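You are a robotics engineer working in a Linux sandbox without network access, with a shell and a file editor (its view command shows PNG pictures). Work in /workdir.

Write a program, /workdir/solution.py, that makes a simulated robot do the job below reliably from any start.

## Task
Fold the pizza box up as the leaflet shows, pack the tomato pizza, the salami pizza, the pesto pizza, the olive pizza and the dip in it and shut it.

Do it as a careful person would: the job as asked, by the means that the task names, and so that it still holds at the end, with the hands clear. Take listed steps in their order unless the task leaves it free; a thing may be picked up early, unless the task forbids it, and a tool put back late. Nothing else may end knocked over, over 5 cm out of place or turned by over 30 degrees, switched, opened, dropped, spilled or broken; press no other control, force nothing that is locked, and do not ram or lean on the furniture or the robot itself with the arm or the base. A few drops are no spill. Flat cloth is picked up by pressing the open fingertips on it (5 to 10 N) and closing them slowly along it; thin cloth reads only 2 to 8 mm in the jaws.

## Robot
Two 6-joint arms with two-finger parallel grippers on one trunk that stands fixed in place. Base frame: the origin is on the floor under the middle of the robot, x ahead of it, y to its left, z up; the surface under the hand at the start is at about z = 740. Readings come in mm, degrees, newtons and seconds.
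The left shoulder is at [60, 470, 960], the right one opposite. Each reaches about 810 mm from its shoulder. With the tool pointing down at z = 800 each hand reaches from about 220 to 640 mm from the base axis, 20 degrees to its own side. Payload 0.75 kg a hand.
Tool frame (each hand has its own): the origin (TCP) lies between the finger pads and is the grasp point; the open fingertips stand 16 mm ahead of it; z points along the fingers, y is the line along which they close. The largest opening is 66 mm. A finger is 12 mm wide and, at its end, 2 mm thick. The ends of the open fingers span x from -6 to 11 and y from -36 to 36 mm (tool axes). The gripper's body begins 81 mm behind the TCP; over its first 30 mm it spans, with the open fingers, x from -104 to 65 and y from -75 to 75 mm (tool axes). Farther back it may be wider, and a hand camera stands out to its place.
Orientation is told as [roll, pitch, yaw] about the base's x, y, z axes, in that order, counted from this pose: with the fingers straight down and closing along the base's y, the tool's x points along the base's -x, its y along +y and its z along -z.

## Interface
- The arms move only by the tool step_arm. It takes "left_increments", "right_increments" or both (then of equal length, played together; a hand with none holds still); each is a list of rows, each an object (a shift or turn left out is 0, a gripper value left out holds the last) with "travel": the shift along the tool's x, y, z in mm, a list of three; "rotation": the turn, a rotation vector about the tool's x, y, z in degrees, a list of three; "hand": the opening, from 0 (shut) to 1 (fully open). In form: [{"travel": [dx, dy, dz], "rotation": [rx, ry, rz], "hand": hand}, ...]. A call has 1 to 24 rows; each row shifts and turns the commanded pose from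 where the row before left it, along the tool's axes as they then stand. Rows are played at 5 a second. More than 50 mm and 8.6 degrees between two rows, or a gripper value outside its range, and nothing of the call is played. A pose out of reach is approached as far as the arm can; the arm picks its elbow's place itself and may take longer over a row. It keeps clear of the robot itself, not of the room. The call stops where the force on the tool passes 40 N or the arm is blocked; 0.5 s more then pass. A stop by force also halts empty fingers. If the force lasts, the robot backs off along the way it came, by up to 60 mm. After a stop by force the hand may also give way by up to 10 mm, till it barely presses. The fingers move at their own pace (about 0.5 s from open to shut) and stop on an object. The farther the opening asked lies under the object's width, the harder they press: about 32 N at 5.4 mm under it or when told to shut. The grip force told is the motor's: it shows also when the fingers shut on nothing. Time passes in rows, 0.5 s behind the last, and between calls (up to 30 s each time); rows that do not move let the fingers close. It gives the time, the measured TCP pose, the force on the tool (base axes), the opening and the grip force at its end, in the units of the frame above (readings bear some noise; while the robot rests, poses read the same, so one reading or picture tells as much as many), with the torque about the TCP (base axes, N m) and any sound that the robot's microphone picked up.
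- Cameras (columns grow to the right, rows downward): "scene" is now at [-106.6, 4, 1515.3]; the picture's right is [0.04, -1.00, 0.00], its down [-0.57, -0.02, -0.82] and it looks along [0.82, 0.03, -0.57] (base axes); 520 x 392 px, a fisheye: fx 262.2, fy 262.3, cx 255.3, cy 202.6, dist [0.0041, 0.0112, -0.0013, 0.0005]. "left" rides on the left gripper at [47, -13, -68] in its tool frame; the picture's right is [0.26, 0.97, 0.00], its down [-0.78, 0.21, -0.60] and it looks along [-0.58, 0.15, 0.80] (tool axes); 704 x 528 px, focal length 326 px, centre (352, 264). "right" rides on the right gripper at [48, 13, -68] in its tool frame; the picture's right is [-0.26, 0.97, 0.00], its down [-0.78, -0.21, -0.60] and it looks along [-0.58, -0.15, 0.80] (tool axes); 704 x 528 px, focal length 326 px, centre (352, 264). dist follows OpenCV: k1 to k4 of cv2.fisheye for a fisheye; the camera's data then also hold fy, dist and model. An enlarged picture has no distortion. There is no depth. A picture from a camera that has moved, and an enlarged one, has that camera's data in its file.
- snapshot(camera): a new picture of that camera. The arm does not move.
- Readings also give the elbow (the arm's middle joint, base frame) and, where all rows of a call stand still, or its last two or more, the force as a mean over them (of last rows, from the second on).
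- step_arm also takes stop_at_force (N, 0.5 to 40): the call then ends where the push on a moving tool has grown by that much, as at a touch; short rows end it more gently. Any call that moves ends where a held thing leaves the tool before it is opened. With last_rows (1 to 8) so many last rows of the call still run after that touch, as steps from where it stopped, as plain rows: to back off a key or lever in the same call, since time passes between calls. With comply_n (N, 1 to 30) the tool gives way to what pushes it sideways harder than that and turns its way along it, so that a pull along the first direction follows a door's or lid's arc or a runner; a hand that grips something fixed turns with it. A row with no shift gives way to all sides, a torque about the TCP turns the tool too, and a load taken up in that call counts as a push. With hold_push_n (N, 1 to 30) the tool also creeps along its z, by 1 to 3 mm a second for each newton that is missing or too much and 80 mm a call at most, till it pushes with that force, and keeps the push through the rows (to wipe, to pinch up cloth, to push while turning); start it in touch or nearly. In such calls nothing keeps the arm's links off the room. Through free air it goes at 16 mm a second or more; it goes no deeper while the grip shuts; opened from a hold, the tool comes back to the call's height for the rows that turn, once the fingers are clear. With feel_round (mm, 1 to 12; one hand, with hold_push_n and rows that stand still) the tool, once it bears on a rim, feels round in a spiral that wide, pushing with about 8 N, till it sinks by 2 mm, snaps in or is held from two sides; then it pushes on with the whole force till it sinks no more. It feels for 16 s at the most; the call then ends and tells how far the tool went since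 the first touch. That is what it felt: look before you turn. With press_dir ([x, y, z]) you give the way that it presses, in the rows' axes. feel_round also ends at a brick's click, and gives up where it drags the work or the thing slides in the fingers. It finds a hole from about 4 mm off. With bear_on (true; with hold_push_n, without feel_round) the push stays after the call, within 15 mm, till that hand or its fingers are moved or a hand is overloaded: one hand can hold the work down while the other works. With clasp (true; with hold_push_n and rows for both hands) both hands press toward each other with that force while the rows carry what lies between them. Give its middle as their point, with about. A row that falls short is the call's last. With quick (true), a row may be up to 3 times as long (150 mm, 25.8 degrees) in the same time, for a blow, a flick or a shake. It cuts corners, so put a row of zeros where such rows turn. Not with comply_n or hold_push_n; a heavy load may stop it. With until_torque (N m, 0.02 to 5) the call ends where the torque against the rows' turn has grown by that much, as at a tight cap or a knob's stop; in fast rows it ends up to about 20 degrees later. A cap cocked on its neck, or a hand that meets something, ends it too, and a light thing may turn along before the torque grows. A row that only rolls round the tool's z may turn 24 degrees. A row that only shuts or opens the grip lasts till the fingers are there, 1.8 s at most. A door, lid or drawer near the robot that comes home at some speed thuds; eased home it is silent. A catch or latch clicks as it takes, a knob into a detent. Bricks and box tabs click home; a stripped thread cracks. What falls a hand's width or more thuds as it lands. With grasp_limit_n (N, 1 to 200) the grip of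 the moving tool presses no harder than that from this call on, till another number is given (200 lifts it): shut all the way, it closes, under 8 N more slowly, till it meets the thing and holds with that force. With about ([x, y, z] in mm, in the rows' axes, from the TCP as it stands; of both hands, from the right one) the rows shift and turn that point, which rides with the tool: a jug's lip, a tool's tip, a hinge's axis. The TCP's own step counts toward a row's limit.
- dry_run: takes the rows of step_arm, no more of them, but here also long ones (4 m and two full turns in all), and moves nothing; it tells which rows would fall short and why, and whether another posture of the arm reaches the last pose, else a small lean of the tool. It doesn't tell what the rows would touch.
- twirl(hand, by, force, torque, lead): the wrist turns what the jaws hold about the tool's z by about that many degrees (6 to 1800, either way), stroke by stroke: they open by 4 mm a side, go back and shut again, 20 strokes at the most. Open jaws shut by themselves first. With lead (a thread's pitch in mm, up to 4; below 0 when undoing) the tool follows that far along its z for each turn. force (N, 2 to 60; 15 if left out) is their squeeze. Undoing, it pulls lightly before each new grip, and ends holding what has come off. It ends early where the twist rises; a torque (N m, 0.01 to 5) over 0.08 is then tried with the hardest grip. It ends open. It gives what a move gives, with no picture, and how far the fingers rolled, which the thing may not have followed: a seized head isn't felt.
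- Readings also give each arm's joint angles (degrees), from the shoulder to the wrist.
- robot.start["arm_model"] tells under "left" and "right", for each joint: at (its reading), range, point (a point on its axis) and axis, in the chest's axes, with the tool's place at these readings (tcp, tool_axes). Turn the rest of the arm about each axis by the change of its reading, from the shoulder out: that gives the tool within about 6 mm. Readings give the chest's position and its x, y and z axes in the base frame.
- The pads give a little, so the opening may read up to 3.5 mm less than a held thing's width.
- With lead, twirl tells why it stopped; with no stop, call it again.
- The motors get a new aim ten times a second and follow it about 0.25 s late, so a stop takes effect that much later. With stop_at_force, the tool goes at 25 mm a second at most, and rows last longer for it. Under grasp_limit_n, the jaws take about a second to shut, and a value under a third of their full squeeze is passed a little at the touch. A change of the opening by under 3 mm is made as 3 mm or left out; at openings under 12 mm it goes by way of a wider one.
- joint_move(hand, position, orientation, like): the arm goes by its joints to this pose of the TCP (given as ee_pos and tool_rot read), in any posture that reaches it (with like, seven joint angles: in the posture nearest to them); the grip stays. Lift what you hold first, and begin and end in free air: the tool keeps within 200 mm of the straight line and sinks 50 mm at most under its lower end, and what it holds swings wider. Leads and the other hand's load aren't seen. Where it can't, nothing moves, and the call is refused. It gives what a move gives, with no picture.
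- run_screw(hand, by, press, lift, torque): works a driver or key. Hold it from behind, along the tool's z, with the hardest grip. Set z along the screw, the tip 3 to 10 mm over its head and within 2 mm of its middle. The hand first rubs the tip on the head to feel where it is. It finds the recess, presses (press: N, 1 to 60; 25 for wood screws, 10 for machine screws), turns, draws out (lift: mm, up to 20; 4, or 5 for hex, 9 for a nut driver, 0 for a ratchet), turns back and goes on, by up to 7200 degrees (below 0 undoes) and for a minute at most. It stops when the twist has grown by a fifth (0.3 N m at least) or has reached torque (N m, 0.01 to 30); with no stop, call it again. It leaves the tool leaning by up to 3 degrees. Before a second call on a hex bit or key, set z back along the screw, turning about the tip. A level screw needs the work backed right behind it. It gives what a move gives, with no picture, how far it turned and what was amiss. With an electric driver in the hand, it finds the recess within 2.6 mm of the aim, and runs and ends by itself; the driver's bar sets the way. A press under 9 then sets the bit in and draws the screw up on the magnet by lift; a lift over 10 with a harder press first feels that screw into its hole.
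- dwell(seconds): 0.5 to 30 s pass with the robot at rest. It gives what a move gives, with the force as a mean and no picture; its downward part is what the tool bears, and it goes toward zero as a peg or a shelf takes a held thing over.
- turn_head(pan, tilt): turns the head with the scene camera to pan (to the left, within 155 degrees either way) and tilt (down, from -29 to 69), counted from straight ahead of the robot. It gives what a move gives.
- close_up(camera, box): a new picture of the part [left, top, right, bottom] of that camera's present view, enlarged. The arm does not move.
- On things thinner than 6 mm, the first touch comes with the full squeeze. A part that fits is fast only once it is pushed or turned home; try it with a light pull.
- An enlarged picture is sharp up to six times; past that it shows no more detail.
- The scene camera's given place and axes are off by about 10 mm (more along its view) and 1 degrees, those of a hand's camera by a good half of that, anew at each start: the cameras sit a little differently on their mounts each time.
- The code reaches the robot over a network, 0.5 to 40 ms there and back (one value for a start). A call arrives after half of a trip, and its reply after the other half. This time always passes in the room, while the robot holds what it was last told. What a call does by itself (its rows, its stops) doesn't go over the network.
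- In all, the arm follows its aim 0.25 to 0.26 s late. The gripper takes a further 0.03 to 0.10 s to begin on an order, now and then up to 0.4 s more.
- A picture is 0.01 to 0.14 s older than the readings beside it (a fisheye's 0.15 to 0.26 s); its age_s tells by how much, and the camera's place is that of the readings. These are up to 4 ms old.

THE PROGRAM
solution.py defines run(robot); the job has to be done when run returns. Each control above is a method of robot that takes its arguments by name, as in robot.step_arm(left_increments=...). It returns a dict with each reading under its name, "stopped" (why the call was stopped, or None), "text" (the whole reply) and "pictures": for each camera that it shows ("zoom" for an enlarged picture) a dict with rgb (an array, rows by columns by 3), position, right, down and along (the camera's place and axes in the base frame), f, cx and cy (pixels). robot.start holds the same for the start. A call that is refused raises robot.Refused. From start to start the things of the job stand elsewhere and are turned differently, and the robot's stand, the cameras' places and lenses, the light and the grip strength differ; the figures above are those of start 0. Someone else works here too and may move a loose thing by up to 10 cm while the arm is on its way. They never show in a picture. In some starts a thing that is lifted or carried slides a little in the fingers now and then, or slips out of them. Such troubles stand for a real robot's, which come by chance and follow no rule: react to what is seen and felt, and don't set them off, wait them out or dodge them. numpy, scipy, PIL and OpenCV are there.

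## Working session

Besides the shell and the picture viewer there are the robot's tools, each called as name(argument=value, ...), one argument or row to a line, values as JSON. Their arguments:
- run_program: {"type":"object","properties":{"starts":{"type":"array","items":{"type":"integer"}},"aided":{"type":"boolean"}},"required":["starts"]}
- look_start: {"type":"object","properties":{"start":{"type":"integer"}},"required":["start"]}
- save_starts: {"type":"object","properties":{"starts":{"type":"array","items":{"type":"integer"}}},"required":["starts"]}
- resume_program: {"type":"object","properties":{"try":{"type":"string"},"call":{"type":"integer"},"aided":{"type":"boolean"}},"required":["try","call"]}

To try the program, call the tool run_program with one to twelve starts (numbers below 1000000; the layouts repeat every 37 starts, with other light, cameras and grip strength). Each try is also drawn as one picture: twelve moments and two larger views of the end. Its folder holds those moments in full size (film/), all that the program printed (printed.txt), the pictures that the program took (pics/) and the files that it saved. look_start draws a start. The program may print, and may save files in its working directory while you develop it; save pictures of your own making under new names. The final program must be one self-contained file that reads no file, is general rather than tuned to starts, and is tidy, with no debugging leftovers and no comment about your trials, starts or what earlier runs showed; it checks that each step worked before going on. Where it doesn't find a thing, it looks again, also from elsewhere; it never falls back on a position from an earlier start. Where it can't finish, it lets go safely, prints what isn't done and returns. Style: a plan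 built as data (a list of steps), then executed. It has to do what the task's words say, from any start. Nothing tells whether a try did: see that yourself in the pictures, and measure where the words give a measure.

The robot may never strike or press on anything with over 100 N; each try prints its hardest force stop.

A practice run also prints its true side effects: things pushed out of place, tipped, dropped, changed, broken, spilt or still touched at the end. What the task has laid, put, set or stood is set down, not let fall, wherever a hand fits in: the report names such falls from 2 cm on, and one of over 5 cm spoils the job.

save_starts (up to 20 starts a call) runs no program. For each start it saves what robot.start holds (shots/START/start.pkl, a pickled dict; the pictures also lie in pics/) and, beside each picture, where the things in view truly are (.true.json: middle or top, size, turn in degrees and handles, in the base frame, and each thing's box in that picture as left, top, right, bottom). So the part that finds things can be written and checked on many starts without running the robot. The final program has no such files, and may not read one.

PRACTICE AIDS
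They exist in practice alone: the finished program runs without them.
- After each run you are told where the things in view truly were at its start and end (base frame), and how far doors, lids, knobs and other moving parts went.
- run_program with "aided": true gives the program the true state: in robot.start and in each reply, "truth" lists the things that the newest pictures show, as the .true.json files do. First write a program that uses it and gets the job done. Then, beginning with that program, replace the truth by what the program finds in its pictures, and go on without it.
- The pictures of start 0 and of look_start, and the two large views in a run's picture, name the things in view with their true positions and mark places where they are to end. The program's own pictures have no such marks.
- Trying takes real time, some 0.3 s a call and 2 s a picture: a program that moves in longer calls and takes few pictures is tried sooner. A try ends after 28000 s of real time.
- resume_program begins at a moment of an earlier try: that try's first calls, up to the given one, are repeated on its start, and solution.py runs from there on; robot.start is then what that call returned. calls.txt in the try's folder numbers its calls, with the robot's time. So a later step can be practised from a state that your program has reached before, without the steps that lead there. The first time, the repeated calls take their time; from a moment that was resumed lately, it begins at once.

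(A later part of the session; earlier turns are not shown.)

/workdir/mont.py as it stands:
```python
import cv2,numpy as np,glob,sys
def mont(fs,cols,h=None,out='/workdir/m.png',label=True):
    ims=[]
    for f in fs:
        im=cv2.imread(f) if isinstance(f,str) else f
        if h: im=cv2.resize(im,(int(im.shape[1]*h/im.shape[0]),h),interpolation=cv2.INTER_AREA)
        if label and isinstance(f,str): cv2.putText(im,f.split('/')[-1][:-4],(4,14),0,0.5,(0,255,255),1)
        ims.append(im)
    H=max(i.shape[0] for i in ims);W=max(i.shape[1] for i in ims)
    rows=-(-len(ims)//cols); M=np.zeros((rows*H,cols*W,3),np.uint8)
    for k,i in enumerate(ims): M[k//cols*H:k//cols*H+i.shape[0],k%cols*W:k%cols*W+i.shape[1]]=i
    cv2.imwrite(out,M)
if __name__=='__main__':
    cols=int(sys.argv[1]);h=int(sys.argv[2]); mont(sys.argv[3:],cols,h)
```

View /workdir/m.png

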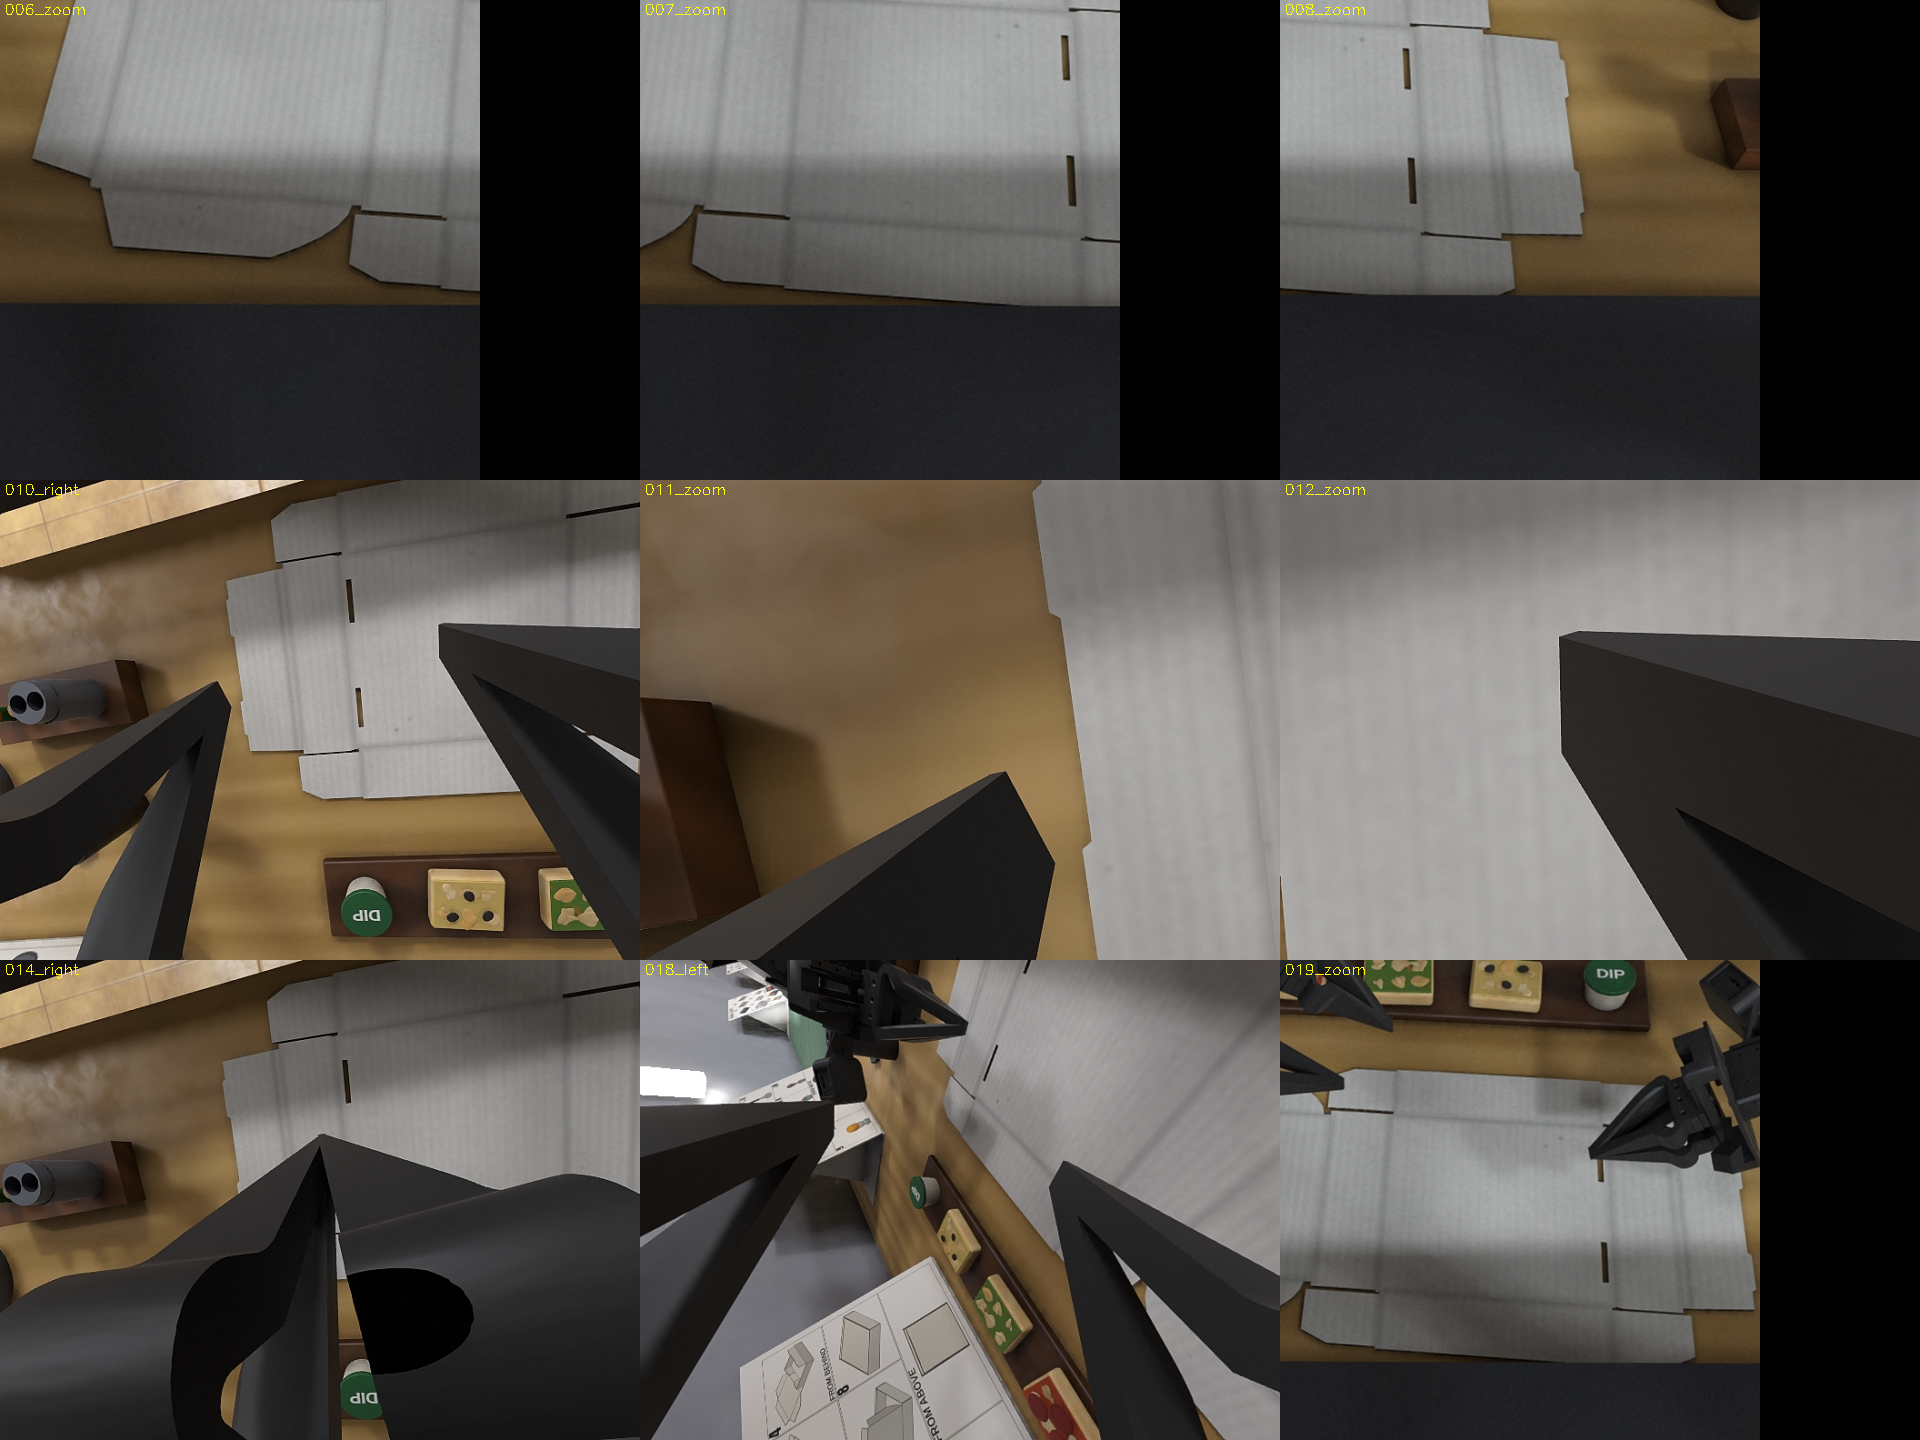

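```bash
cd /workdir; cat > rect.py <<'E'
import cv2,numpy as np,json
def load(f):
    c=json.load(open(f[:-4]+'.json')); c['rgb']=cv2.imread(f); return c
def proj(c,P):
    R=np.array([c['right'],c['down'],c['along']]); q=(P-np.array(c['position']))@R.T
    return np.stack([c['cx']+c['f']*q[...,0]/q[...,2],c['cy']+c['f']*q[...,1]/q[...,2]],-1)
def rect(c,pose,ur,vr,s,z=743):
    v,u=np.meshgrid(np.arange(vr[1],vr[0],-1/s),np.arange(ur[1],ur[0],-1/s))
    a=pose[2]; P=np.stack([pose[0]+np.cos(a)*u-np.sin(a)*v,pose[1]+np.sin(a)*u+np.cos(a)*v,u*0+z],-1)
    m=proj(c,P).astype(np.float32)-0.5
    return cv2.remap(c['rgb'],m[...,0],m[...,1],cv2.INTER_CUBIC)
if __name__=='__main__':
    pose=np.load('poses20.npy')[0]
    M=0
    for k in (6,7,8):
        im=rect(load(f'runs/006_start0/pics/00{k}_zoom.png'),pose,(-160,160),(-230,380),3)
        M=np.where(im.sum(-1,keepdims=True)>0,im,M)
    im=rect(load(f'runs/003_start0/pics/005_zoom.png'),pose,(-160,160),(-230,380),3)
    M=np.where(M.sum(-1,keepdims=True)>0,M,im)
    cv2.imwrite('m.png',M.astype(np.uint8))
E
python3 rect.py
```

```text
(no output)
```

View /workdir/m.png

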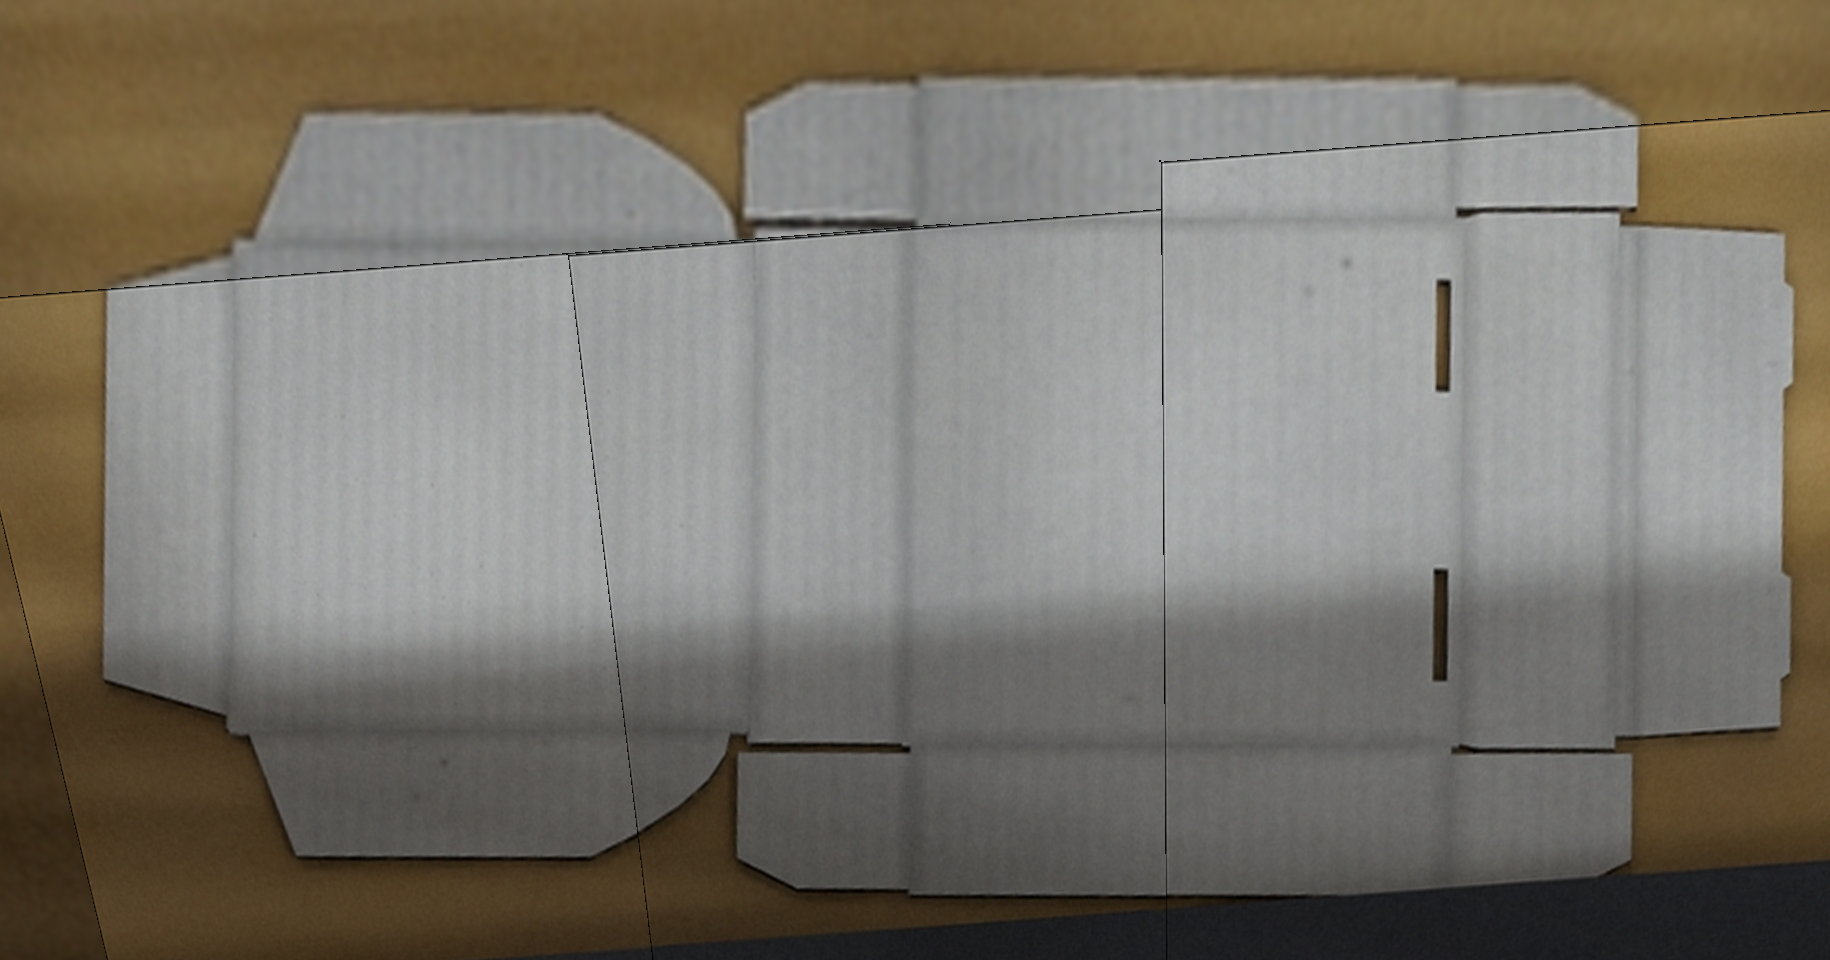

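```bash
mkdir -p /workdir/dev; cd /workdir; cat > dev/kin.py <<'E'
import numpy as np
from scipy.spatial.transform import Rotation as Rot
R0=np.diag([-1.,1,-1])
SIDE={'left':-1,'right':1}
def rot_of(rpy): return Rot.from_euler('xyz',rpy,degrees=True).as_matrix()@R0
def rpy_of(R): return Rot.from_matrix(R@R0.T).as_euler('xyz',degrees=True)
def Rz(a):
    c,s=np.cos(np.radians(a)),np.sin(np.radians(a)); return np.array([[c,-s,0],[s,c,0],[0,0,1]])
def Ry(a):
    c,s=np.cos(np.radians(a)),np.sin(np.radians(a)); return np.array([[c,0,s],[0,1,0],[-s,0,c]])
def Rx(a):
    c,s=np.cos(np.radians(a)),np.sin(np.radians(a)); return np.array([[1,0,0],[0,c,-s],[0,s,c]])
def unit(v): v=np.array(v,float); return v/np.linalg.norm(v)
def T_of(R,p):
    T=np.eye(4);T[:3,:3]=R;T[:3,3]=p;return T
def fk(h,q,full=False):
    s=SIDE[h]; sh=np.array([60,-470.*s,960])
    A=Rz(s*q[0]); B=A@Ry(q[1]); el=sh+B@[60,0,300]
    C=B@Ry(q[2]); wr=el+C@[0,0,300]
    D=C@Rz(s*q[3]); E=D@Ry(q[4]); F=E@Rz(s*q[5]); p=wr+F@[0,0,200]
    if full: return T_of(F,p),np.array([sh,sh,el,wr,wr,wr]),np.array([[0,0,s],A[:,1],A[:,1],s*C[:,2],D[:,1],s*E[:,2]])
    return T_of(F,p)
LIM=np.array([[-175,175],[-104,70],[2,178],[-175,175],[-105,126],[-175,175]])
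def ik(h,T,flip=False):
    s=SIDE[h]; w=T[:3,3]-200*T[:3,2]-[60,-470.*s,960]
    az=np.degrees(np.arctan2(w[1],w[0])); r=np.hypot(w[0],w[1]); d=np.hypot(r,w[2]); L=np.hypot(60,300)
    c=(d*d-L*L-9e4)/(600*L)
    if abs(c)>1: return None
    b=np.arccos(c); up=np.degrees(np.arctan2(r,w[2])-np.arctan2(300*np.sin(b),L+300*np.cos(b)))
    q2=up-11.31; q4=np.degrees(b)+11.31
    M=(Rz(az)@Ry(q2+q4)).T@T[:3,:3]
    g=-1 if flip else 1
    q6=g*np.degrees(np.arccos(np.clip(M[2,2],-1,1))); q5=np.degrees(np.arctan2(g*M[1,2],g*M[0,2])); q7=np.degrees(np.arctan2(g*M[2,1],-g*M[2,0]))
    return np.array([s*az,q2,q4,s*q5,q6,s*q7])
def margin(h,T):
    q=ik(h,T)
    if q is None: return -99
    return min((q-LIM[:,0]).min(),(LIM[:,1]-q).min(),q[2]-20)
def frame(z,x=None,y=None):
    z=unit(z)
    if x is not None: y=unit(np.cross(z,x)); x=np.cross(y,z)
    else: x=unit(np.cross(y,z)); y=np.cross(z,x)
    return np.stack([x,y,z],1)
def q6(r,h): return np.delete(np.array(r[h+'_joint angles'],float),2)
def pose(r,h): return T_of(rot_of(r[h+'_tool_rot']),r[h+'_ee_pos'])
def interp(A,B,t):
    rv=Rot.from_matrix(A[:3,:3].T@B[:3,:3]).as_rotvec()
    return T_of(A[:3,:3]@Rot.from_rotvec(rv*t).as_matrix(),A[:3,3]+(B[:3,3]-A[:3,3])*t)
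def dist(A,B):
    return np.linalg.norm(A[:3,3]-B[:3,3]),np.degrees(np.linalg.norm(Rot.from_matrix(A[:3,:3].T@B[:3,:3]).as_rotvec()))
def row(A,B):
    D=np.linalg.inv(A)@B
    return {'travel':[float(v) for v in D[:3,3]],'rotation':[float(v) for v in Rot.from_matrix(D[:3,:3]).as_rotvec(degrees=True)]}
E
cat > solution.py <<'E'
import sys,pickle,os
sys.path.insert(0,'/workdir/dev')
from kin import *
np.set_printoptions(precision=1,suppress=True,linewidth=200)
def run(robot):
    cmd={h:pose(robot.start,h) for h in SIDE}
    log=[]
    def go(h,T):
        d,a=dist(cmd[h],T); n=int(max(d/30,a/7))+1
        P=[interp(cmd[h],T,i/n) for i in range(n+1)]
        rows=[row(P[i],P[i+1]) for i in range(n)]
        for i in range(0,n,24): r=robot.step_arm(**{h+'_increments':rows[i:i+24]})
        cmd[h]=T
        M=pose(r,h)
        print(h,T[:3,3],M[:3,3]-T[:3,3],'dq',q6(r,h)-ik(h,T),q6(r,h),r[h+'_force'],r['stopped'],np.array(dist(M,fk(h,q6(r,h)))))
        return r
    rng=np.random.default_rng(1)
    b=[t for t in robot.start['truth'] if t['name']=='pizza box'][0]['centre']
    go('left',T_of(R0,[300,380,1000]))
    for h in ('right','left'):
        s=SIDE[h]; k=0
        while k<22:
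            R=Rz(rng.uniform(-50,50))@Rx(s*rng.uniform(-10,50))@Ry(rng.uniform(-20,40))@Rz(rng.uniform(-90,90))@R0
            look=np.array([b[0]+rng.uniform(-90,90),b[1]+(rng.uniform(-150,50) if s>0 else rng.uniform(100,300)),743])
            p=look-R@(np.array([48,13*s,-68])+unit([-0.45,-0.15*s,0.9])*rng.uniform(170,300))
            T=T_of(R,p)
            if margin(h,T)<8 or p[2]<810 or (p-200*R[:,2])[0]<250 or p[0]>480 or abs(ik(h,T)[4])<20 or abs(ik(h,T)[3])>100: continue
            if min(margin(h,interp(cmd[h],T,t)) for t in np.linspace(0,1,10))<5: continue
            r=go(h,T); k+=1
            pic=robot.snapshot(camera=h)['pictures'][h]
            log.append((h,{k:v for k,v in r.items() if k!='pictures'},pic))
        go(h,T_of(R0,[300,-380*s,1000]))
    pickle.dump(log,open('calib.pkl','wb'))
    print(os.getcwd())
E
```

```text
(no output)
```

run_program(
  starts=[0],
  aided=true,
)

```text
start 0: the program ran to its end; ended at 144 s after 91 calls; force stops 0; side effects: none; picture: runs/007_start0/film.png
truly, at the start (base frame, mm): pizza box middle [361.0, -110.0, 741.0], turned -4.0 degrees; tomato pizza middle [613.0, 162.0, 759.0], turned -91.0 degrees; pizza box inside top [361.0, -108.0, 743.0], turned -4.0 degrees; salami pizza middle [606.0, 64.0, 759.0], turned -96.0 degrees; pesto pizza middle [599.0, -34.0, 759.0], turned -92.0 degrees; olive pizza middle [592.0, -131.0, 759.0], turned -97.0 degrees; dip middle [586.0, -222.0, 763.0], turned -94.0 degrees; pizza box lid middle [378.0, 118.0, 741.0], turned to 0.0 degrees (shut 90.0, open 0.0); pizza box left lid wing middle [277.0, 129.0, 741.0], turned to 0.0 degrees (shut 90.0, open 0.0); pizza box front wall middle [352.0, -226.0, 741.0], turned to -0.0 degrees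 (shut 90.0, open 0.0); pizza box left side middle [250.0, -101.0, 741.0], turned to 0.0 degrees (shut 90.0, open 0.0); pizza box back wall middle [370.0, 7.0, 741.0], turned to -0.0 degrees (shut 90.0, open 0.0); pizza box left front ear middle [241.0, -218.0, 741.0], turned to -0.0 degrees (shut 90.0, open 0.0); pizza box wall top middle [350.0, -254.0, 741.0], turned to -0.0 degrees (shut 90.0, open 0.0); pizza box left back ear middle [259.0, 15.0, 741.0], turned to 0.0 degrees (shut 90.0, open 0.0); pizza box lid flap middle [387.0, 225.0, 741.0], turned to 0.0 degrees (shut 90.0, open 0.0)
truly, at the end (base frame, mm): pizza box middle [361.0, -110.0, 741.0], turned -4.0 degrees; tomato pizza middle [613.0, 162.0, 759.0], turned -91.0 degrees; pizza box inside top [361.0, -108.0, 743.0], turned -4.0 degrees; salami pizza middle [606.0, 64.0, 759.0], turned -96.0 degrees; pesto pizza middle [599.0, -34.0, 759.0], turned -92.0 degrees; olive pizza middle [592.0, -131.0, 759.0], turned -97.0 degrees; dip middle [586.0, -222.0, 763.0], turned -94.0 degrees; battery barrel middle [348.0, -447.0, 783.0], turned -90.0 degrees; slim battery middle [348.0, -499.0, 769.0], turned 180.0 degrees; microphone handle middle [468.0, -457.0, 792.0], turned -90.0 degrees; cell holder middle [348.0, -487.0, 753.0], turned -90.0 degrees; pizza box inner wall middle [348.0, -282.0, 741.0], turned to 0.0 degrees (shut 90.0, open 0.0); slim battery middle [348.0, -539.0, 769.0], turned 180.0 degrees; pizza box wall top middle [350.0, -254.0, 741.0], turned to -0.0 degrees (shut 90.0, open 0.0); pizza box front wall middle [352.0, -226.0, 741.0], turned to -0.0 degrees (shut 90.0, open 0.0); pizza box lid flap middle [387.0, 225.0, 741.0], turned to 0.0 degrees (shut 90.0, open 0.0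)
truly, parts that move: pizza box lid turns from 90 (shut) to 0 (open) degrees: 0 at the start, 0 to 0 on the way, 0 at the end; pizza box left lid wing turns from 90 (shut) to 0 (open) degrees: 0 at the start, 0 to 0 on the way, 0 at the end; pizza box front wall turns from 90 (shut) to 0 (open) degrees: -0 at the start, -0 to -0 on the way, -0 at the end; pizza box left side turns from 90 (shut) to 0 (open) degrees: 0 at the start, 0 to 0 on the way, 0 at the end; pizza box back wall turns from 90 (shut) to 0 (open) degrees: -0 at the start, -0 to -0 on the way, -0 at the end; pizza box left front ear turns from 90 (shut) to 0 (open) degrees: -0 at the start, -0 to -0 on the way, -0 at the end; pizza box wall top turns from 90 (shut) to 0 (open) degrees: -0 at the start, -0 to -0 on the way, -0 at the end; pizza box left back ear turns from 90 (shut) to 0 (open) degrees: 0 at the start, 0 to 0 on the way, 0 at the end
]
left [287.9 -40.1 939.5] [1.  1.7 3.4] dq [-0.1 -1.   1.2 -0.2 -0.9 -0.5] [65.3 43.  46.3  1.3 88.  90.2] [-2.8, 7.3, -0.2] None [0.6 0.1]
left [416.4 223.9 849.5] [ 1.  -3.2  1.4] dq [ 0.1  0.5 -0.8 -0.   0.7 -0. ] [ 21.2  17.5 121.2  68.1  33.8  62.9] [2.4, -0.9, -0.3] None [0.7 0.1]
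left [277.1 151.2 899.6] [-1.3  3.4 -9. ] dq [-0.3  1.2  0.4  0.3  0.   0. ] [ 44.8  15.5 106.1  23.3  65.8 -14.7] [0.0, 0.6, -2.4] None [0.6 0.2]
left [401.4 184.5 810.8] [-2.3 -2.7  5. ] dq [ 0.5 -0.8  0.1 -0.3 -0.1  0.7] [ 20.5  34.  105.8  62.6  58.3 -73.2] [-3.0, 1.1, 0.5] None [0.9 0.1]
left [380.6 165.5 836.4] [1.  0.4 3.4] dq [-0.1 -0.6  0.4 -0.  -0.4 -0.4] [ 26.8  51.9  67.9  40.3 101.6   7.6] [-4.2, 2.5, 0.8] None [0.7 0.1]
left [413.9 104.4 885.7] [ -0.7   1.6 -13.6] dq [-0.3  2.  -0.7  0.4  0.6  0. ] [ 37.   34.6  78.4  25.1  67.3 -17.7] [4.0, -4.0, -1.4] None [0.7 0.1]
left [375.4 137.2 829.3] [ 2.4 -1.7  0.8] dq [-0.2  0.2 -0.5  0.2 -0.2 -0.6] [48.4 27.  98.2 -6.3 47.3 94.2] [1.2, -0.5, -0.4] None [0.8 0.1]
left [315.6  83.4 863.4] [ 1.1  2.  -9.9] dq [-0.2  1.5 -0.5 -0.4  0.2 -0.2] [ 52.   22.6 101.6  14.3  44.2  97.4] [2.0, -3.7, -0.4] None [0.7 0.1]
left [299.4 131.8 826.8] [-0.6 -1.3  4.3] dq [ 0.3 -0.7  0.1 -0.3 -0.2  0.7] [ 37.3  28.  106.6  46.4  59.7 -39.2] [-3.1, 2.1, 0.1] None [0.7 0. ]
left [378.5 208.7 829.6] [-0.9 -2.9  3.9] dq [ 0.3 -0.5  0.2  0.3 -0.3  0.3] [ 27.2  42.2  79.8  26.6  90.7 -91.4] [-4.6, 1.6, 0.0] None [1.  0.1]
left [426.8 232.2 897.3] [-1.3 -1.8 -8.7] dq [ 0.2  2.  -0.9  0.1  0.8 -0.4] [ 13.3  25.9 101.7  53.1  68.9   4.3] [4.9, -0.9, -1.5] None [0.9 0. ]
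left [321.7 202.1 921.8] [ 0.6 -0.8 -1.6] dq [-0.2  0.7 -0.6  0.   0.8  0.1] [ 37.8  -6.4 135.   44.1  21.9  47.2] [3.6, -2.5, -1.2] None [0.5 0.1]
left [414.2  33.6 856.6] [0.8 1.7 4.3] dq [-0.2 -0.6  0.6  0.2 -0.1 -0.3] [49.8 53.4 42.6  2.8 88.  82.2] [-5.1, 4.4, 0.2] None [0.9 0.2]
left [340.1 281.3 898.3] [ 0.9 -2.9 -4.1] dq [ 0.5  1.1 -0.5  0.5 -0.3 -0.3] [ 10.6   4.8 130.9  57.1  54.5 -28.2] [3.7, -1.7, -1.7] None [0.8 0.1]
left [329.5 114.7 894.2] [0.3 1.9 4.9] dq [-0.3 -1.   0.7  0.2 -0.3  0.2] [ 37.5  35.1  79.1  35.5  89.6 -27.5] [-4.1, 3.0, -0.3] None [0.6 0.2]
left [293.3   7.1 871.6] [1.7 1.8 4.6] dq [-0.2 -0.5  0.2 -0.4  0.  -0.3] [60.5 32.4 78.9  7.3 61.3 60.2] [-2.2, 4.2, -0.5] None [1.1 0.1]
left [ 300.  380. 1000.] [ 2.  -3.5 -1.1] dq [ 0.1  0.7 -0.4  0.5 -0.4  0. ] [ 20.7 -17.5 120.1   0.5  77.3  20.6] [3.0, -0.6, 0.1] None [0.8 0. ]
/workdir/runs/007_start0
```

```bash
cd /workdir; ls runs/007_start0; head -30 runs/007_start0/printed.txt
```

```text
calib.pkl
calls.txt
film
film.png
pics
printed.txt
solution.py
left [ 300.  380. 1000.] [ 0.7 -0.9 -1.9] dq [-0.4  0.8 -0.4  0.7  0.3 -0.6] [ 20.2 -17.4 120.1   0.7  78.   20. ] [3.1, -1.6, 1.4] None [0.6 0.1]
right [ 424.7 -239.   827. ] [-1.8  0.6  3.7] dq [ 0.1 -0.8  0.9  0.4 -0.4 -0. ] [ 16.6  39.3  86.8  37.1  80.2 -66.5] [-3.3, -1.0, 1.2] None [0.7 0.1]
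right [ 369.8 -176.8  892.9] [ 1.   0.8 -5.1] dq [-0.2  1.3 -0.5  0.8  0.6 -0.9] [ 29.9   9.4 130.   90.5  30.   49. ] [3.8, 0.8, -1.1] None [0.9 0.1]
right [ 381.3 -102.8  847.9] [0.7 0.1 3.9] dq [-0.3 -0.4  0.2  0.5 -0.1  0.2] [40.6 50.9 54.5 20.4 98.  27.2] [-4.0, -3.9, -0.5] None [0.6 0.1]
right [ 453.6 -215.   833.1] [-0.6  2.1  2.3] dq [ 0.2 -0.1 -0.1  0.3  0.1 -0.3] [ 23.7  55.6  52.4  23.8 104.9  38.3] [-5.8, -2.3, -0.1] None [0.7 0.1]
right [ 397.4 -311.1  886.5] [  0.5   3.3 -12.4] dq [ 0.1  2.  -0.5  0.6 -0.5 -0. ] [ 15.   42.5  76.2  21.4 109.2 -29.8] [4.4, 1.2, -1.7] None [0.6 0.1]
right [ 372.9 -168.5  943.2] [ 1.3 -1.1 -7.7] dq [-0.5  1.5 -0.3  0.6  0.5 -1.3] [ 26.4  15.2 104.2  46.3  63.4  33.9] [4.3, 2.2, 0.2] None [0.7 0.1]
right [ 401.2 -291.1  912.2] [-3.   2.6  2.6] dq [ 0.1 -0.5  0.7  0.8 -0.  -0.9] [ 10.2  17.8 103.7  37.7  76.2  37.5] [-4.0, 0.3, -0.4] None [0.2 0.1]
right [ 382.7 -147.1  826.5] [0.7 1.  3.4] dq [-0.  -0.2 -0.1  0.4 -0.   0.1] [ 33.6  59.6  50.3  29.2 110.9 -49. ] [-4.8, -2.8, 0.3] None [1.1 0. ]
right [350.2 -86.1 880.8] [ 1.1 -0.6  4. ] dq [-0.2 -1.1  1.2  0.1 -1.  -0.8] [ 51.2  54.6  40.4   4.2 114.   80.2] [-4.6, -5.9, -0.1] None [0.6 0.1]
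right [ 408.5 -199.1  923. ] [  0.2   1.1 -10.1] dq [ 0.2  1.9 -0.7 -0.   0.2 -0.2] [21.8 21.4 98.1 41.9 67.5 21.2] [4.8, 1.2, -1.4] None [0.9 0.1]
right [ 377.9 -226.5  904.4] [-0.4  0.9 -7.5] dq [-0.1  1.7 -0.3  0.7  0.5 -1.6] [ 18.4  14.2 115.2  51.3  57.9  70.2] [3.6, 1.6, -0.9] None [0.7 0.2]
right [ 351.8 -243.5  855.5] [0.1 0.1 3.7] dq [-0.3 -0.4  0.3  0.7  0.2 -0.3] [ 20.3  25.2 104.7  35.3  74.5 -39.9] [-3.0, -1.7, 0.9] None [0.7 0.2]
right [319.2 -55.6 936.8] [-0.2 -3.   3.9] dq [-0.2 -1.   1.   0.2 -0.6 -0.5] [ 59.1  25.9  76.3  -3.2  75.4 132.1] [-2.4, -3.7, -0.7] None [0.7 0.2]
right [ 376.5 -236.3  938.7] [-1.3  1.1  2.4] dq [ 0.  -0.6  0.5  0.4 -0.5  0. ] [ 28.2  29.   77.9  17.3 102.7 -29.1] [-3.9, -0.7, -0.3] None [0.5 0.1]
right [ 368.9 -258.   856.7] [-0.1  2.6 -5.5] dq [ 0.2  1.8 -0.9  0.2  0.9 -0.3] [  9.3  20.7 126.7  73.2  58.   -4. ] [2.9, 0.5, -2.3] None [0.6 0.1]
right [ 320.  -139.2  884.9] [ 0.2 -1.4  3.9] dq [-0.3 -0.8  0.5  0.2 -0.3  0.5] [ 50.7  26.4  86.8   2.   79.2 -33.6] [-2.6, -3.2, -0.4] None [0.5 0.1]
right [ 421.3 -307.7  877.7] [2.9 1.5 5.4] dq [-0.1 -0.2 -0.8  0.5  0.6 -0.9] [ 7.3 28.7 94.1 35.8 82.9  1.2] [1.1, 0.0, 1.4] None [0.4 0.1]
right [ 315.1 -152.   921.7] [-0.5 -3.5 -7. ] dq [-0.5  0.5  0.7  0.6 -0.6 -0.5] [ 52.7   3.1 118.2  -5.7  37.6 121.7] [-0.1, -1.4, -1.5] None [0.5 0.1]
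right [ 341.  -178.9  834.5] [0.4 1.5 4.4] dq [ 0.1 -0.6  0.2  0.7 -0.1 -0.3] [ 26.   31.9 102.1  47.6  71.6 -38.5] [-4.3, -1.3, 0.5] None [0.8 0.1]
right [ 455.9 -259.1  893. ] [ -4.2   0.6 -12.9] dq [-0.2  1.8  0.4  1.4  0.2 -1.4] [ 14.5  19.9 106.   42.5  52.2  77.4] [0.9, 0.8, -1.1] None [0.7 0.1]
right [ 334.  -137.4  817.4] [4.5 3.3 8.1] dq [-0.2 -0.6 -0.8  0.2  0.3 -0.1] [ 56.1  22.8 108.1 -19.8  40.1  51.9] [-0.6, -0.3, 1.4] None [0.6 0.1]
right [307.8 -99.2 832.6] [1.7 0.6 4.5] dq [ 0.2 -0.6 -0.3 -0.7 -0.2 -0.3] [41.3 34.5 91.3 37.7 69.4 58. ] [-2.6, -2.9, 0.8] None [0.9 0.1]
right [ 300. -380. 1000.] [ 3.3  3.5 -3.6] dq [-0.3  1.  -0.2  1.  -0.8 -0.5] [ 20.3 -17.2 120.3   1.   76.9  20.1] [2.5, 0.8, 1.3] None [0.2 0.1]
left [366.  140.  826.2] [0.3 0.1 4.3] dq [-0.1 -0.8  0.6  0.2 -0.3  0.2] [ 31.7  52.3  66.3  37.4  99.3 -56. ] [-4.5, 3.0, 0.7] None [0.4 0.2]
left [270.9  86.4 920.8] [ 0.7  1.6 -3.6] dq [-0.2  0.2  0.5  0.  -0.5 -0.2] [55.8 29.  77.9 11.5 87.9 72.2] [-1.9, 2.3, -0.5] None [0.7 0.1]
left [337.6 230.1 877.1] [-2.2 -2.2 -4.5] dq [ 0.3  1.3 -0.6  0.2  0.6  0.1] [ 27.8  11.  118.4  32.7  52.6  -3.5] [2.7, -1.6, -1.5] None [0.6 0.2]
left [362.5  93.  836.4] [0.9 1.5 4.3] dq [-0.2 -0.8  0.5 -0.1 -0.3 -0.5] [ 41.1  42.4  72.   25.   80.5 118.1] [-4.3, 3.2, 0.6] None [0.6 0.1]
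left [351.4  85.9 922.8] [  1.    1.2 -11.8] dq [-0.2  1.7 -0.3 -0.   0.2  0.1] [43.7 32.2 74.7 22.3 80.6  7.7] [4.4, -3.5, 0.5] None [0.5 0.2]
left [316.8 191.9 828.7] [ 3.9 -4.3  6.8] dq [ 0.3 -0.6 -0.8  0.1  0.1 -0.1] [ 25.8  26.6 112.5  51.6  63.8 -70.6] [0.5, -1.0, 1.0] None [0.7 0.1]
```

```bash
cd /workdir; cat > dev/vis0.py <<'E'
import numpy as np,cv2
from kin import *
from scipy.optimize import least_squares
HALF=[(64.5,356.5),(76.5,316),(81.5,315),(81.5,308.5),(122.5,292.5),(122.5,195),(116,183),(107,169),(97,158.5),(88,152.5),(81.5,150.5),(81.5,146.3),(89.6,146.3),(123,146.3),(132.7,127),(132.7,90),(135,90),(135,-90),(132.7,-90),(132.7,-129),(123,-148.5),(89.6,-148.5),(88,-142.5),(84.5,-142.5),(81.5,-197),(66,-197),(64,-200.3),(32,-200.3),(30,-197)]
OUT=np.array(HALF+[(-u,v) for u,v in HALF[::-1]],float)
def samples(step=4):
    P=[];N=[];I=[]
    for i in range(len(OUT)):
        a,b=OUT[i],OUT[(i+1)%len(OUT)];L=np.linalg.norm(b-a)
        if L<9: continue
        d=(b-a)/L
        for t in np.linspace(3,L-3,int(L/step)):
            P.append(a+d*t);N.append([-d[1],d[0]]);I.append(i)
    return np.array(P),np.array(N),np.array(I)
SP,SN,SI=samples()
def camT(p): return T_of(np.array([p['right'],p['down'],p['along']]).T,p['position'])
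def ortho(T):
    T=T.copy();T[:3,:3]=Rot.from_matrix(T[:3,:3]).as_matrix();return T
def proj(p,Tc,P):
    q=(P-Tc[:3,3])@Tc[:3,:3]; z=np.maximum(q[...,2],1)
    return np.stack([p['cx']+p['f']*q[...,0]/z,p['cy']+p['f']*q[...,1]/z],-1)
def samp(im,xy):
    return cv2.remap(im,(xy[...,0]-.5).astype(np.float32),(xy[...,1]-.5).astype(np.float32),cv2.INTER_LINEAR,borderValue=np.nan)
def dT(x): return T_of(Rot.from_rotvec(x[:3]/100).as_matrix(),x[3:6])
def edges(p,Tc,rad,z=2.8):
    im=cv2.GaussianBlur(p['rgb'].astype(np.float32),(0,0),0.7)
    P=np.c_[SP,np.full(len(SP),z)]; Q=np.c_[SP+np.c_[SN[:,1],-SN[:,0]],np.full(len(SP),z)]
    a=proj(p,Tc,P); t=proj(p,Tc,Q)-a; t/=np.linalg.norm(t,axis=1,keepdims=True)+1e-9; n=np.c_[-t[:,1],t[:,0]]
    o=proj(p,Tc,np.c_[SP+SN,P[:,2]])-a; n*=np.sign((o*n).sum(1))[:,None]
    s=np.arange(-rad-6,rad+6.1,0.5)
    v=samp(im,a[:,None]+n[:,None]*s[None,:,None])
    B=v[...,2]; w=(v[...,0]-B)/(v.sum(-1)+10); L=v.mean(-1)
    k=np.arange(12,len(s)-12)
    win=(w[:,k-5]+w[:,k-9])/2; wout=(w[:,k+7]+w[:,k+11])/2
    g=(B[:,k-1]-B[:,k+1])/(B[:,k-5]+10)
    sc=np.nan_to_num(g*(wout-win>0.08)*(L[:,k-5]>55)*(L[:,k+9]>35)*(win<0.12))
    j=sc.argmax(1); r=np.arange(len(j)); best=sc[r,j]
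    g=np.nan_to_num(g);jm=np.clip(j,1,len(k)-2); d=(g[r,jm-1]-g[r,jm+1])/(2*(g[r,jm-1]-2*g[r,jm]+g[r,jm+1])-1e-9)
    off=s[k][j]+0.5*np.clip(d,-1,1)
    ok=(best>0.06)&(((P-Tc[:3,3])@Tc[:3,2])>20)
    return P[ok],(a+n*off[:,None])[ok],n[ok],np.nonzero(ok)[0]
def fit(p,Tc):
    for rad in (40,25,15,8,4,3):
        P,m,n,i=edges(p,Tc,rad)
        if len(P)<20: return Tc,None
        f=lambda x:np.r_[((proj(p,Tc@dT(x),P)-m)*n).sum(1),x*0.01*rad/3]
        r=least_squares(f,np.zeros(6),loss='cauchy',f_scale=rad/6)
        Tc=Tc@dT(r.x)
    return Tc,(P,m,n,i,r.fun[:-6])
def draw(p,Tc,e=None):
    im=p['rgb'][...,::-1].copy()
    for q in proj(p,Tc,np.c_[SP,np.full(len(SP),2.8)]):
        if abs(q).max()<3000: cv2.circle(im,(int(q[0]),int(q[1])),1,(0,0,255),-1)
    if e:
        for q in e[1]: cv2.circle(im,(int(q[0]),int(q[1])),1,(0,255,0),-1)
    return im
E
cat > cal1.py <<'E'
import sys,pickle;sys.path.insert(0,'dev')
from vis0 import *
from mont import mont
np.set_printoptions(precision=1,suppress=True,linewidth=200)
log=pickle.load(open('runs/007_start0/calib.pkl','rb'))
b=np.load('poses20.npy')[0]; TB=T_of(Rz(np.degrees(b[2])),[b[0],b[1],740])
ims=[];out=[]
for h,r,p in log:
    C=ortho(camT(p)); Tc,e=fit(p,np.linalg.inv(TB)@C)
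    Ct=TB@Tc; M=pose(r,h); Mt=Ct@np.linalg.inv(C)@M
    if e: print(h,len(e[0]),np.median(abs(e[4])).round(2),'tcp err',Mt[:3,3]-M[:3,3],'rot',Rot.from_matrix(Mt[:3,:3]@M[:3,:3].T).as_rotvec(degrees=True),'tool',Rot.from_matrix(M[:3,:3].T@Mt[:3,:3]).as_rotvec(degrees=True),q6(r,h))
    ims.append(draw(p,Tc,e)); out.append((h,r,{k:v for k,v in p.items() if k!='rgb'},Ct,e))
pickle.dump(out,open('cal0.pkl','wb'))
mont(ims[::4][:9],3,400)
E
python3 cal1.py
```

```text
right 249 0.19 tcp err [-2.3  5.1 -7.1] rot [-0.5 -1.2  3.1] tool [ 0.4  2.1 -2.6] [ 16.6  39.3  86.8  37.1  80.2 -66.5]
right 134 0.43 tcp err [-0.1  6.7 -9.7] rot [-1.  -0.   3.2] tool [ 2.3 -0.5 -2.3] [ 29.9   9.4 130.   90.5  30.   49. ]
right 92 0.21 tcp err [  1.3   1.2 -10.5] rot [-0.6 -0.7  1.6] tool [ 1.5 -0.4 -1.1] [40.6 50.9 54.5 20.4 98.  27.2]
right 84 0.29 tcp err [  0.1  -5.4 -16. ] rot [-0.1  1.4  2.3] tool [ 1.8  1.3 -1.5] [ 23.7  55.6  52.4  23.8 104.9  38.3]
right 189 0.22 tcp err [ -1.5   0.8 -10.7] rot [-0.3 -0.3  2.2] tool [ 1.4  1.3 -1.2] [ 15.   42.5  76.2  21.4 109.2 -29.8]
right 167 0.15 tcp err [ -3.1  -2.7 -11.8] rot [-0.1 -1.4  3.3] tool [ 1.3  0.4 -3.3] [ 26.4  15.2 104.2  46.3  63.4  33.9]
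right 135 0.3 tcp err [  5.4  -4.  -13.4] rot [1.3 1.5 3.3] tool [ 1.9  2.6 -2.2] [ 10.2  17.8 103.7  37.7  76.2  37.5]
right 113 0.15 tcp err [14.1 -0.5 -0.7] rot [-1.3  0.2  3.5] tool [ 0.2  3.5 -1.3] [ 33.6  59.6  50.3  29.2 110.9 -49. ]
right 131 0.18 tcp err [ 4.2 -5.8 -7. ] rot [-0.6  0.1  1.6] tool [ 0.8 -0.9 -1.2] [ 51.2  54.6  40.4   4.2 114.   80.2]
right 164 0.21 tcp err [ -5.8  -0.3 -11.5] rot [-1.1 -1.9  3.2] tool [ 1.9 -0.4 -3.4] [21.8 21.4 98.1 41.9 67.5 21.2]
right 143 0.44 tcp err [-8.1  2.6 -9. ] rot [-1.2 -2.2  3.7] tool [ 0.9 -1.7 -4.1] [ 18.4  14.2 115.2  51.3  57.9  70.2]
right 212 0.24 tcp err [ -1.1   1.3 -11.6] rot [-0.1 -1.1  3. ] tool [ 0.9  1.3 -2.8] [ 20.3  25.2 104.7  35.3  74.5 -39.9]
right 169 0.29 tcp err [ 2.3 -3.9 -7.3] rot [-1.  -0.9  2.4] tool [-0.6 -1.1 -2.4] [ 59.1  25.9  76.3  -3.2  75.4 132.1]
right 277 0.28 tcp err [ 0.7  0.7 -9.6] rot [-0.4 -0.4  2.1] tool [ 1.1  1.  -1.5] [ 28.2  29.   77.9  17.3 102.7 -29.1]
right 161 0.34 tcp err [-0.   1.7 -9.2] rot [0.6 0.2 3.7] tool [ 1.9  2.6 -2. ] [  9.3  20.7 126.7  73.2  58.   -4. ]
right 210 0.15 tcp err [ 6.5  7.6 -8.9] rot [-0.7 -0.   2.5] tool [ 0.5  1.1 -2.4] [ 50.7  26.4  86.8   2.   79.2 -33.6]
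right 104 0.18 tcp err [  4.5  -3.  -15.4] rot [0.9 1.7 3.8] tool [ 0.9  3.5 -2.3] [ 7.3 28.7 94.1 35.8 82.9  1.2]
right 105 0.13 tcp err [14.1  4.1 -8.4] rot [-2.5  1.5  1.4] tool [ 2.5 -1.1 -1.6] [ 52.7   3.1 118.2  -5.7  37.6 121.7]
right 195 0.2 tcp err [ -0.    7.5 -10.2] rot [ 0.1 -0.8  2.9] tool [ 0.6  1.6 -2.5] [ 26.   31.9 102.1  47.6  71.6 -38.5]
right 99 0.4 tcp err [ -2.1   2.7 -16.2] rot [-1.8  1.1  3.4] tool [ 2.8 -1.8 -2.3] [ 14.5  19.9 106.   42.5  52.2  77.4]
right 86 0.14 tcp err [ 9.  -1.   0.9] rot [-0.4  0.7  3.3] tool [-0.7  0.6 -3.2] [ 56.1  22.8 108.1 -19.8  40.1  51.9]
left 202 0.17 tcp err [-0.8 -7.4 -6.1] rot [-0.9  0.   1.9] tool [-0.  -2.  -0.5] [ 31.7  52.3  66.3  37.4  99.3 -56. ]
left 165 0.13 tcp err [ 4.3  8.4 -7.6] rot [-0.4  1.5  0.7] tool [ 0.1  1.7 -0.4] [55.8 29.  77.9 11.5 87.9 72.2]
left 122 0.18 tcp err [ 7.1 -1.7 -7.7] rot [0.1 0.9 1.2] tool [ 0.2  0.3 -1.5] [ 27.8  11.  118.4  32.7  52.6  -3.5]
left 102 0.14 tcp err [-4.1  8.4 -3.4] rot [-1.1  1.7  1.1] tool [-1.3  1.7 -0.8] [ 41.1  42.4  72.   25.   80.5 118.1]
left 234 0.32 tcp err [ 9.7  0.6 -8.3] rot [-0.3  1.6  1.4] tool [ 1.4  0.7 -1.5] [43.7 32.2 74.7 22.3 80.6  7.7]
left 255 0.17 tcp err [  7.6 -11.1  -3.4] rot [-0.   0.1  1.7] tool [-0.5 -1.1 -1.3] [ 25.8  26.6 112.5  51.6  63.8 -70.6]
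left 183 0.22 tcp err [ 6.5  9.8 -6.9] rot [-0.2  1.8  0.4] tool [-0.6  1.7 -0.4] [65.3 43.  46.3  1.3 88.  90.2]
left 113 0.13 tcp err [-2.5  0.5 -9.3] rot [-0.1  0.9  0.7] tool [-0.2 -0.1 -1.1] [ 21.2  17.5 121.2  68.1  33.8  62.9]
left 262 0.29 tcp err [ 8.7 -1.5 -6.9] rot [-0.9  1.2  1.5] tool [ 1.6 -0.4 -1.3] [ 44.8  15.5 106.1  23.3  65.8 -14.7]
left 200 0.17 tcp err [ 7.8 -7.7 -3.7] rot [0.  0.1 1.2] tool [-0.5 -0.7 -0.8] [ 20.5  34.  105.8  62.6  58.3 -73.2]
left 186 0.19 tcp err [ 0.2  0.2 -9. ] rot [-0.6 -0.2  0.8] tool [ 0.9 -0.5  0.1] [ 26.8  51.9  67.9  40.3 101.6   7.6]
left 137 0.17 tcp err [ 3.8 -1.3 -5.6] rot [-0.7  0.3  1.3] tool [ 0.6 -0.7 -1.2] [ 37.   34.6  78.4  25.1  67.3 -17.7]
left 87 0.3 tcp err [-1.4  9.5 -8.5] rot [-0.5 -0.2  0.2] tool [ 0.5  0.2 -0.3] [48.4 27.  98.2 -6.3 47.3 94.2]
left 107 0.16 tcp err [ 3.2  8.5 -8. ] rot [-0.1  1.5  1. ] tool [-0.9  0.8 -1.4] [ 52.   22.6 101.6  14.3  44.2  97.4]
left 199 0.23 tcp err [ 7.4 -6.  -6.6] rot [-0.4  0.4  2.1] tool [ 0.5 -1.3 -1.6] [ 37.3  28.  106.6  46.4  59.7 -39.2]
left 200 0.12 tcp err [-3.3 -9.7 -5.4] rot [-1.3  0.3  2.3] tool [-0.9 -2.3 -1. ] [ 27.2  42.2  79.8  26.6  90.7 -91.4]
left 182 0.15 tcp err [  4.2   0.1 -10.4] rot [-0.7  0.5  0.5] tool [ 0.8  0.3 -0.5] [ 13.3  25.9 101.7  53.1  68.9   4.3]
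left 144 0.19 tcp err [  7.    4.7 -10.5] rot [-0.5  1.5  1. ] tool [-0.4  0.5 -1.8] [ 37.8  -6.4 135.   44.1  21.9  47.2]
left 130 0.11 tcp err [ 1.1 12.3 -5.2] rot [-1.2  0.8  0.9] tool [ 0.6  1.3 -0.8] [49.8 53.4 42.6  2.8 88.  82.2]
left 196 0.13 tcp err [10.5 -3.  -9.5] rot [0.1 0.7 1.1] tool [-0.  -0.3 -1.3] [ 10.6   4.8 130.9  57.1  54.5 -28.2]
left 271 0.3 tcp err [ 3.3 -3.  -8. ] rot [-1.1  0.3  1.7] tool [ 1.  -1.7 -0.7] [ 37.5  35.1  79.1  35.5  89.6 -27.5]
left 166 0.19 tcp err [ 8.2  6.3 -6.6] rot [-0.3  1.6  1. ] tool [ 0.3  1.4 -1.3] [60.5 32.4 78.9  7.3 61.3 60.2]
```

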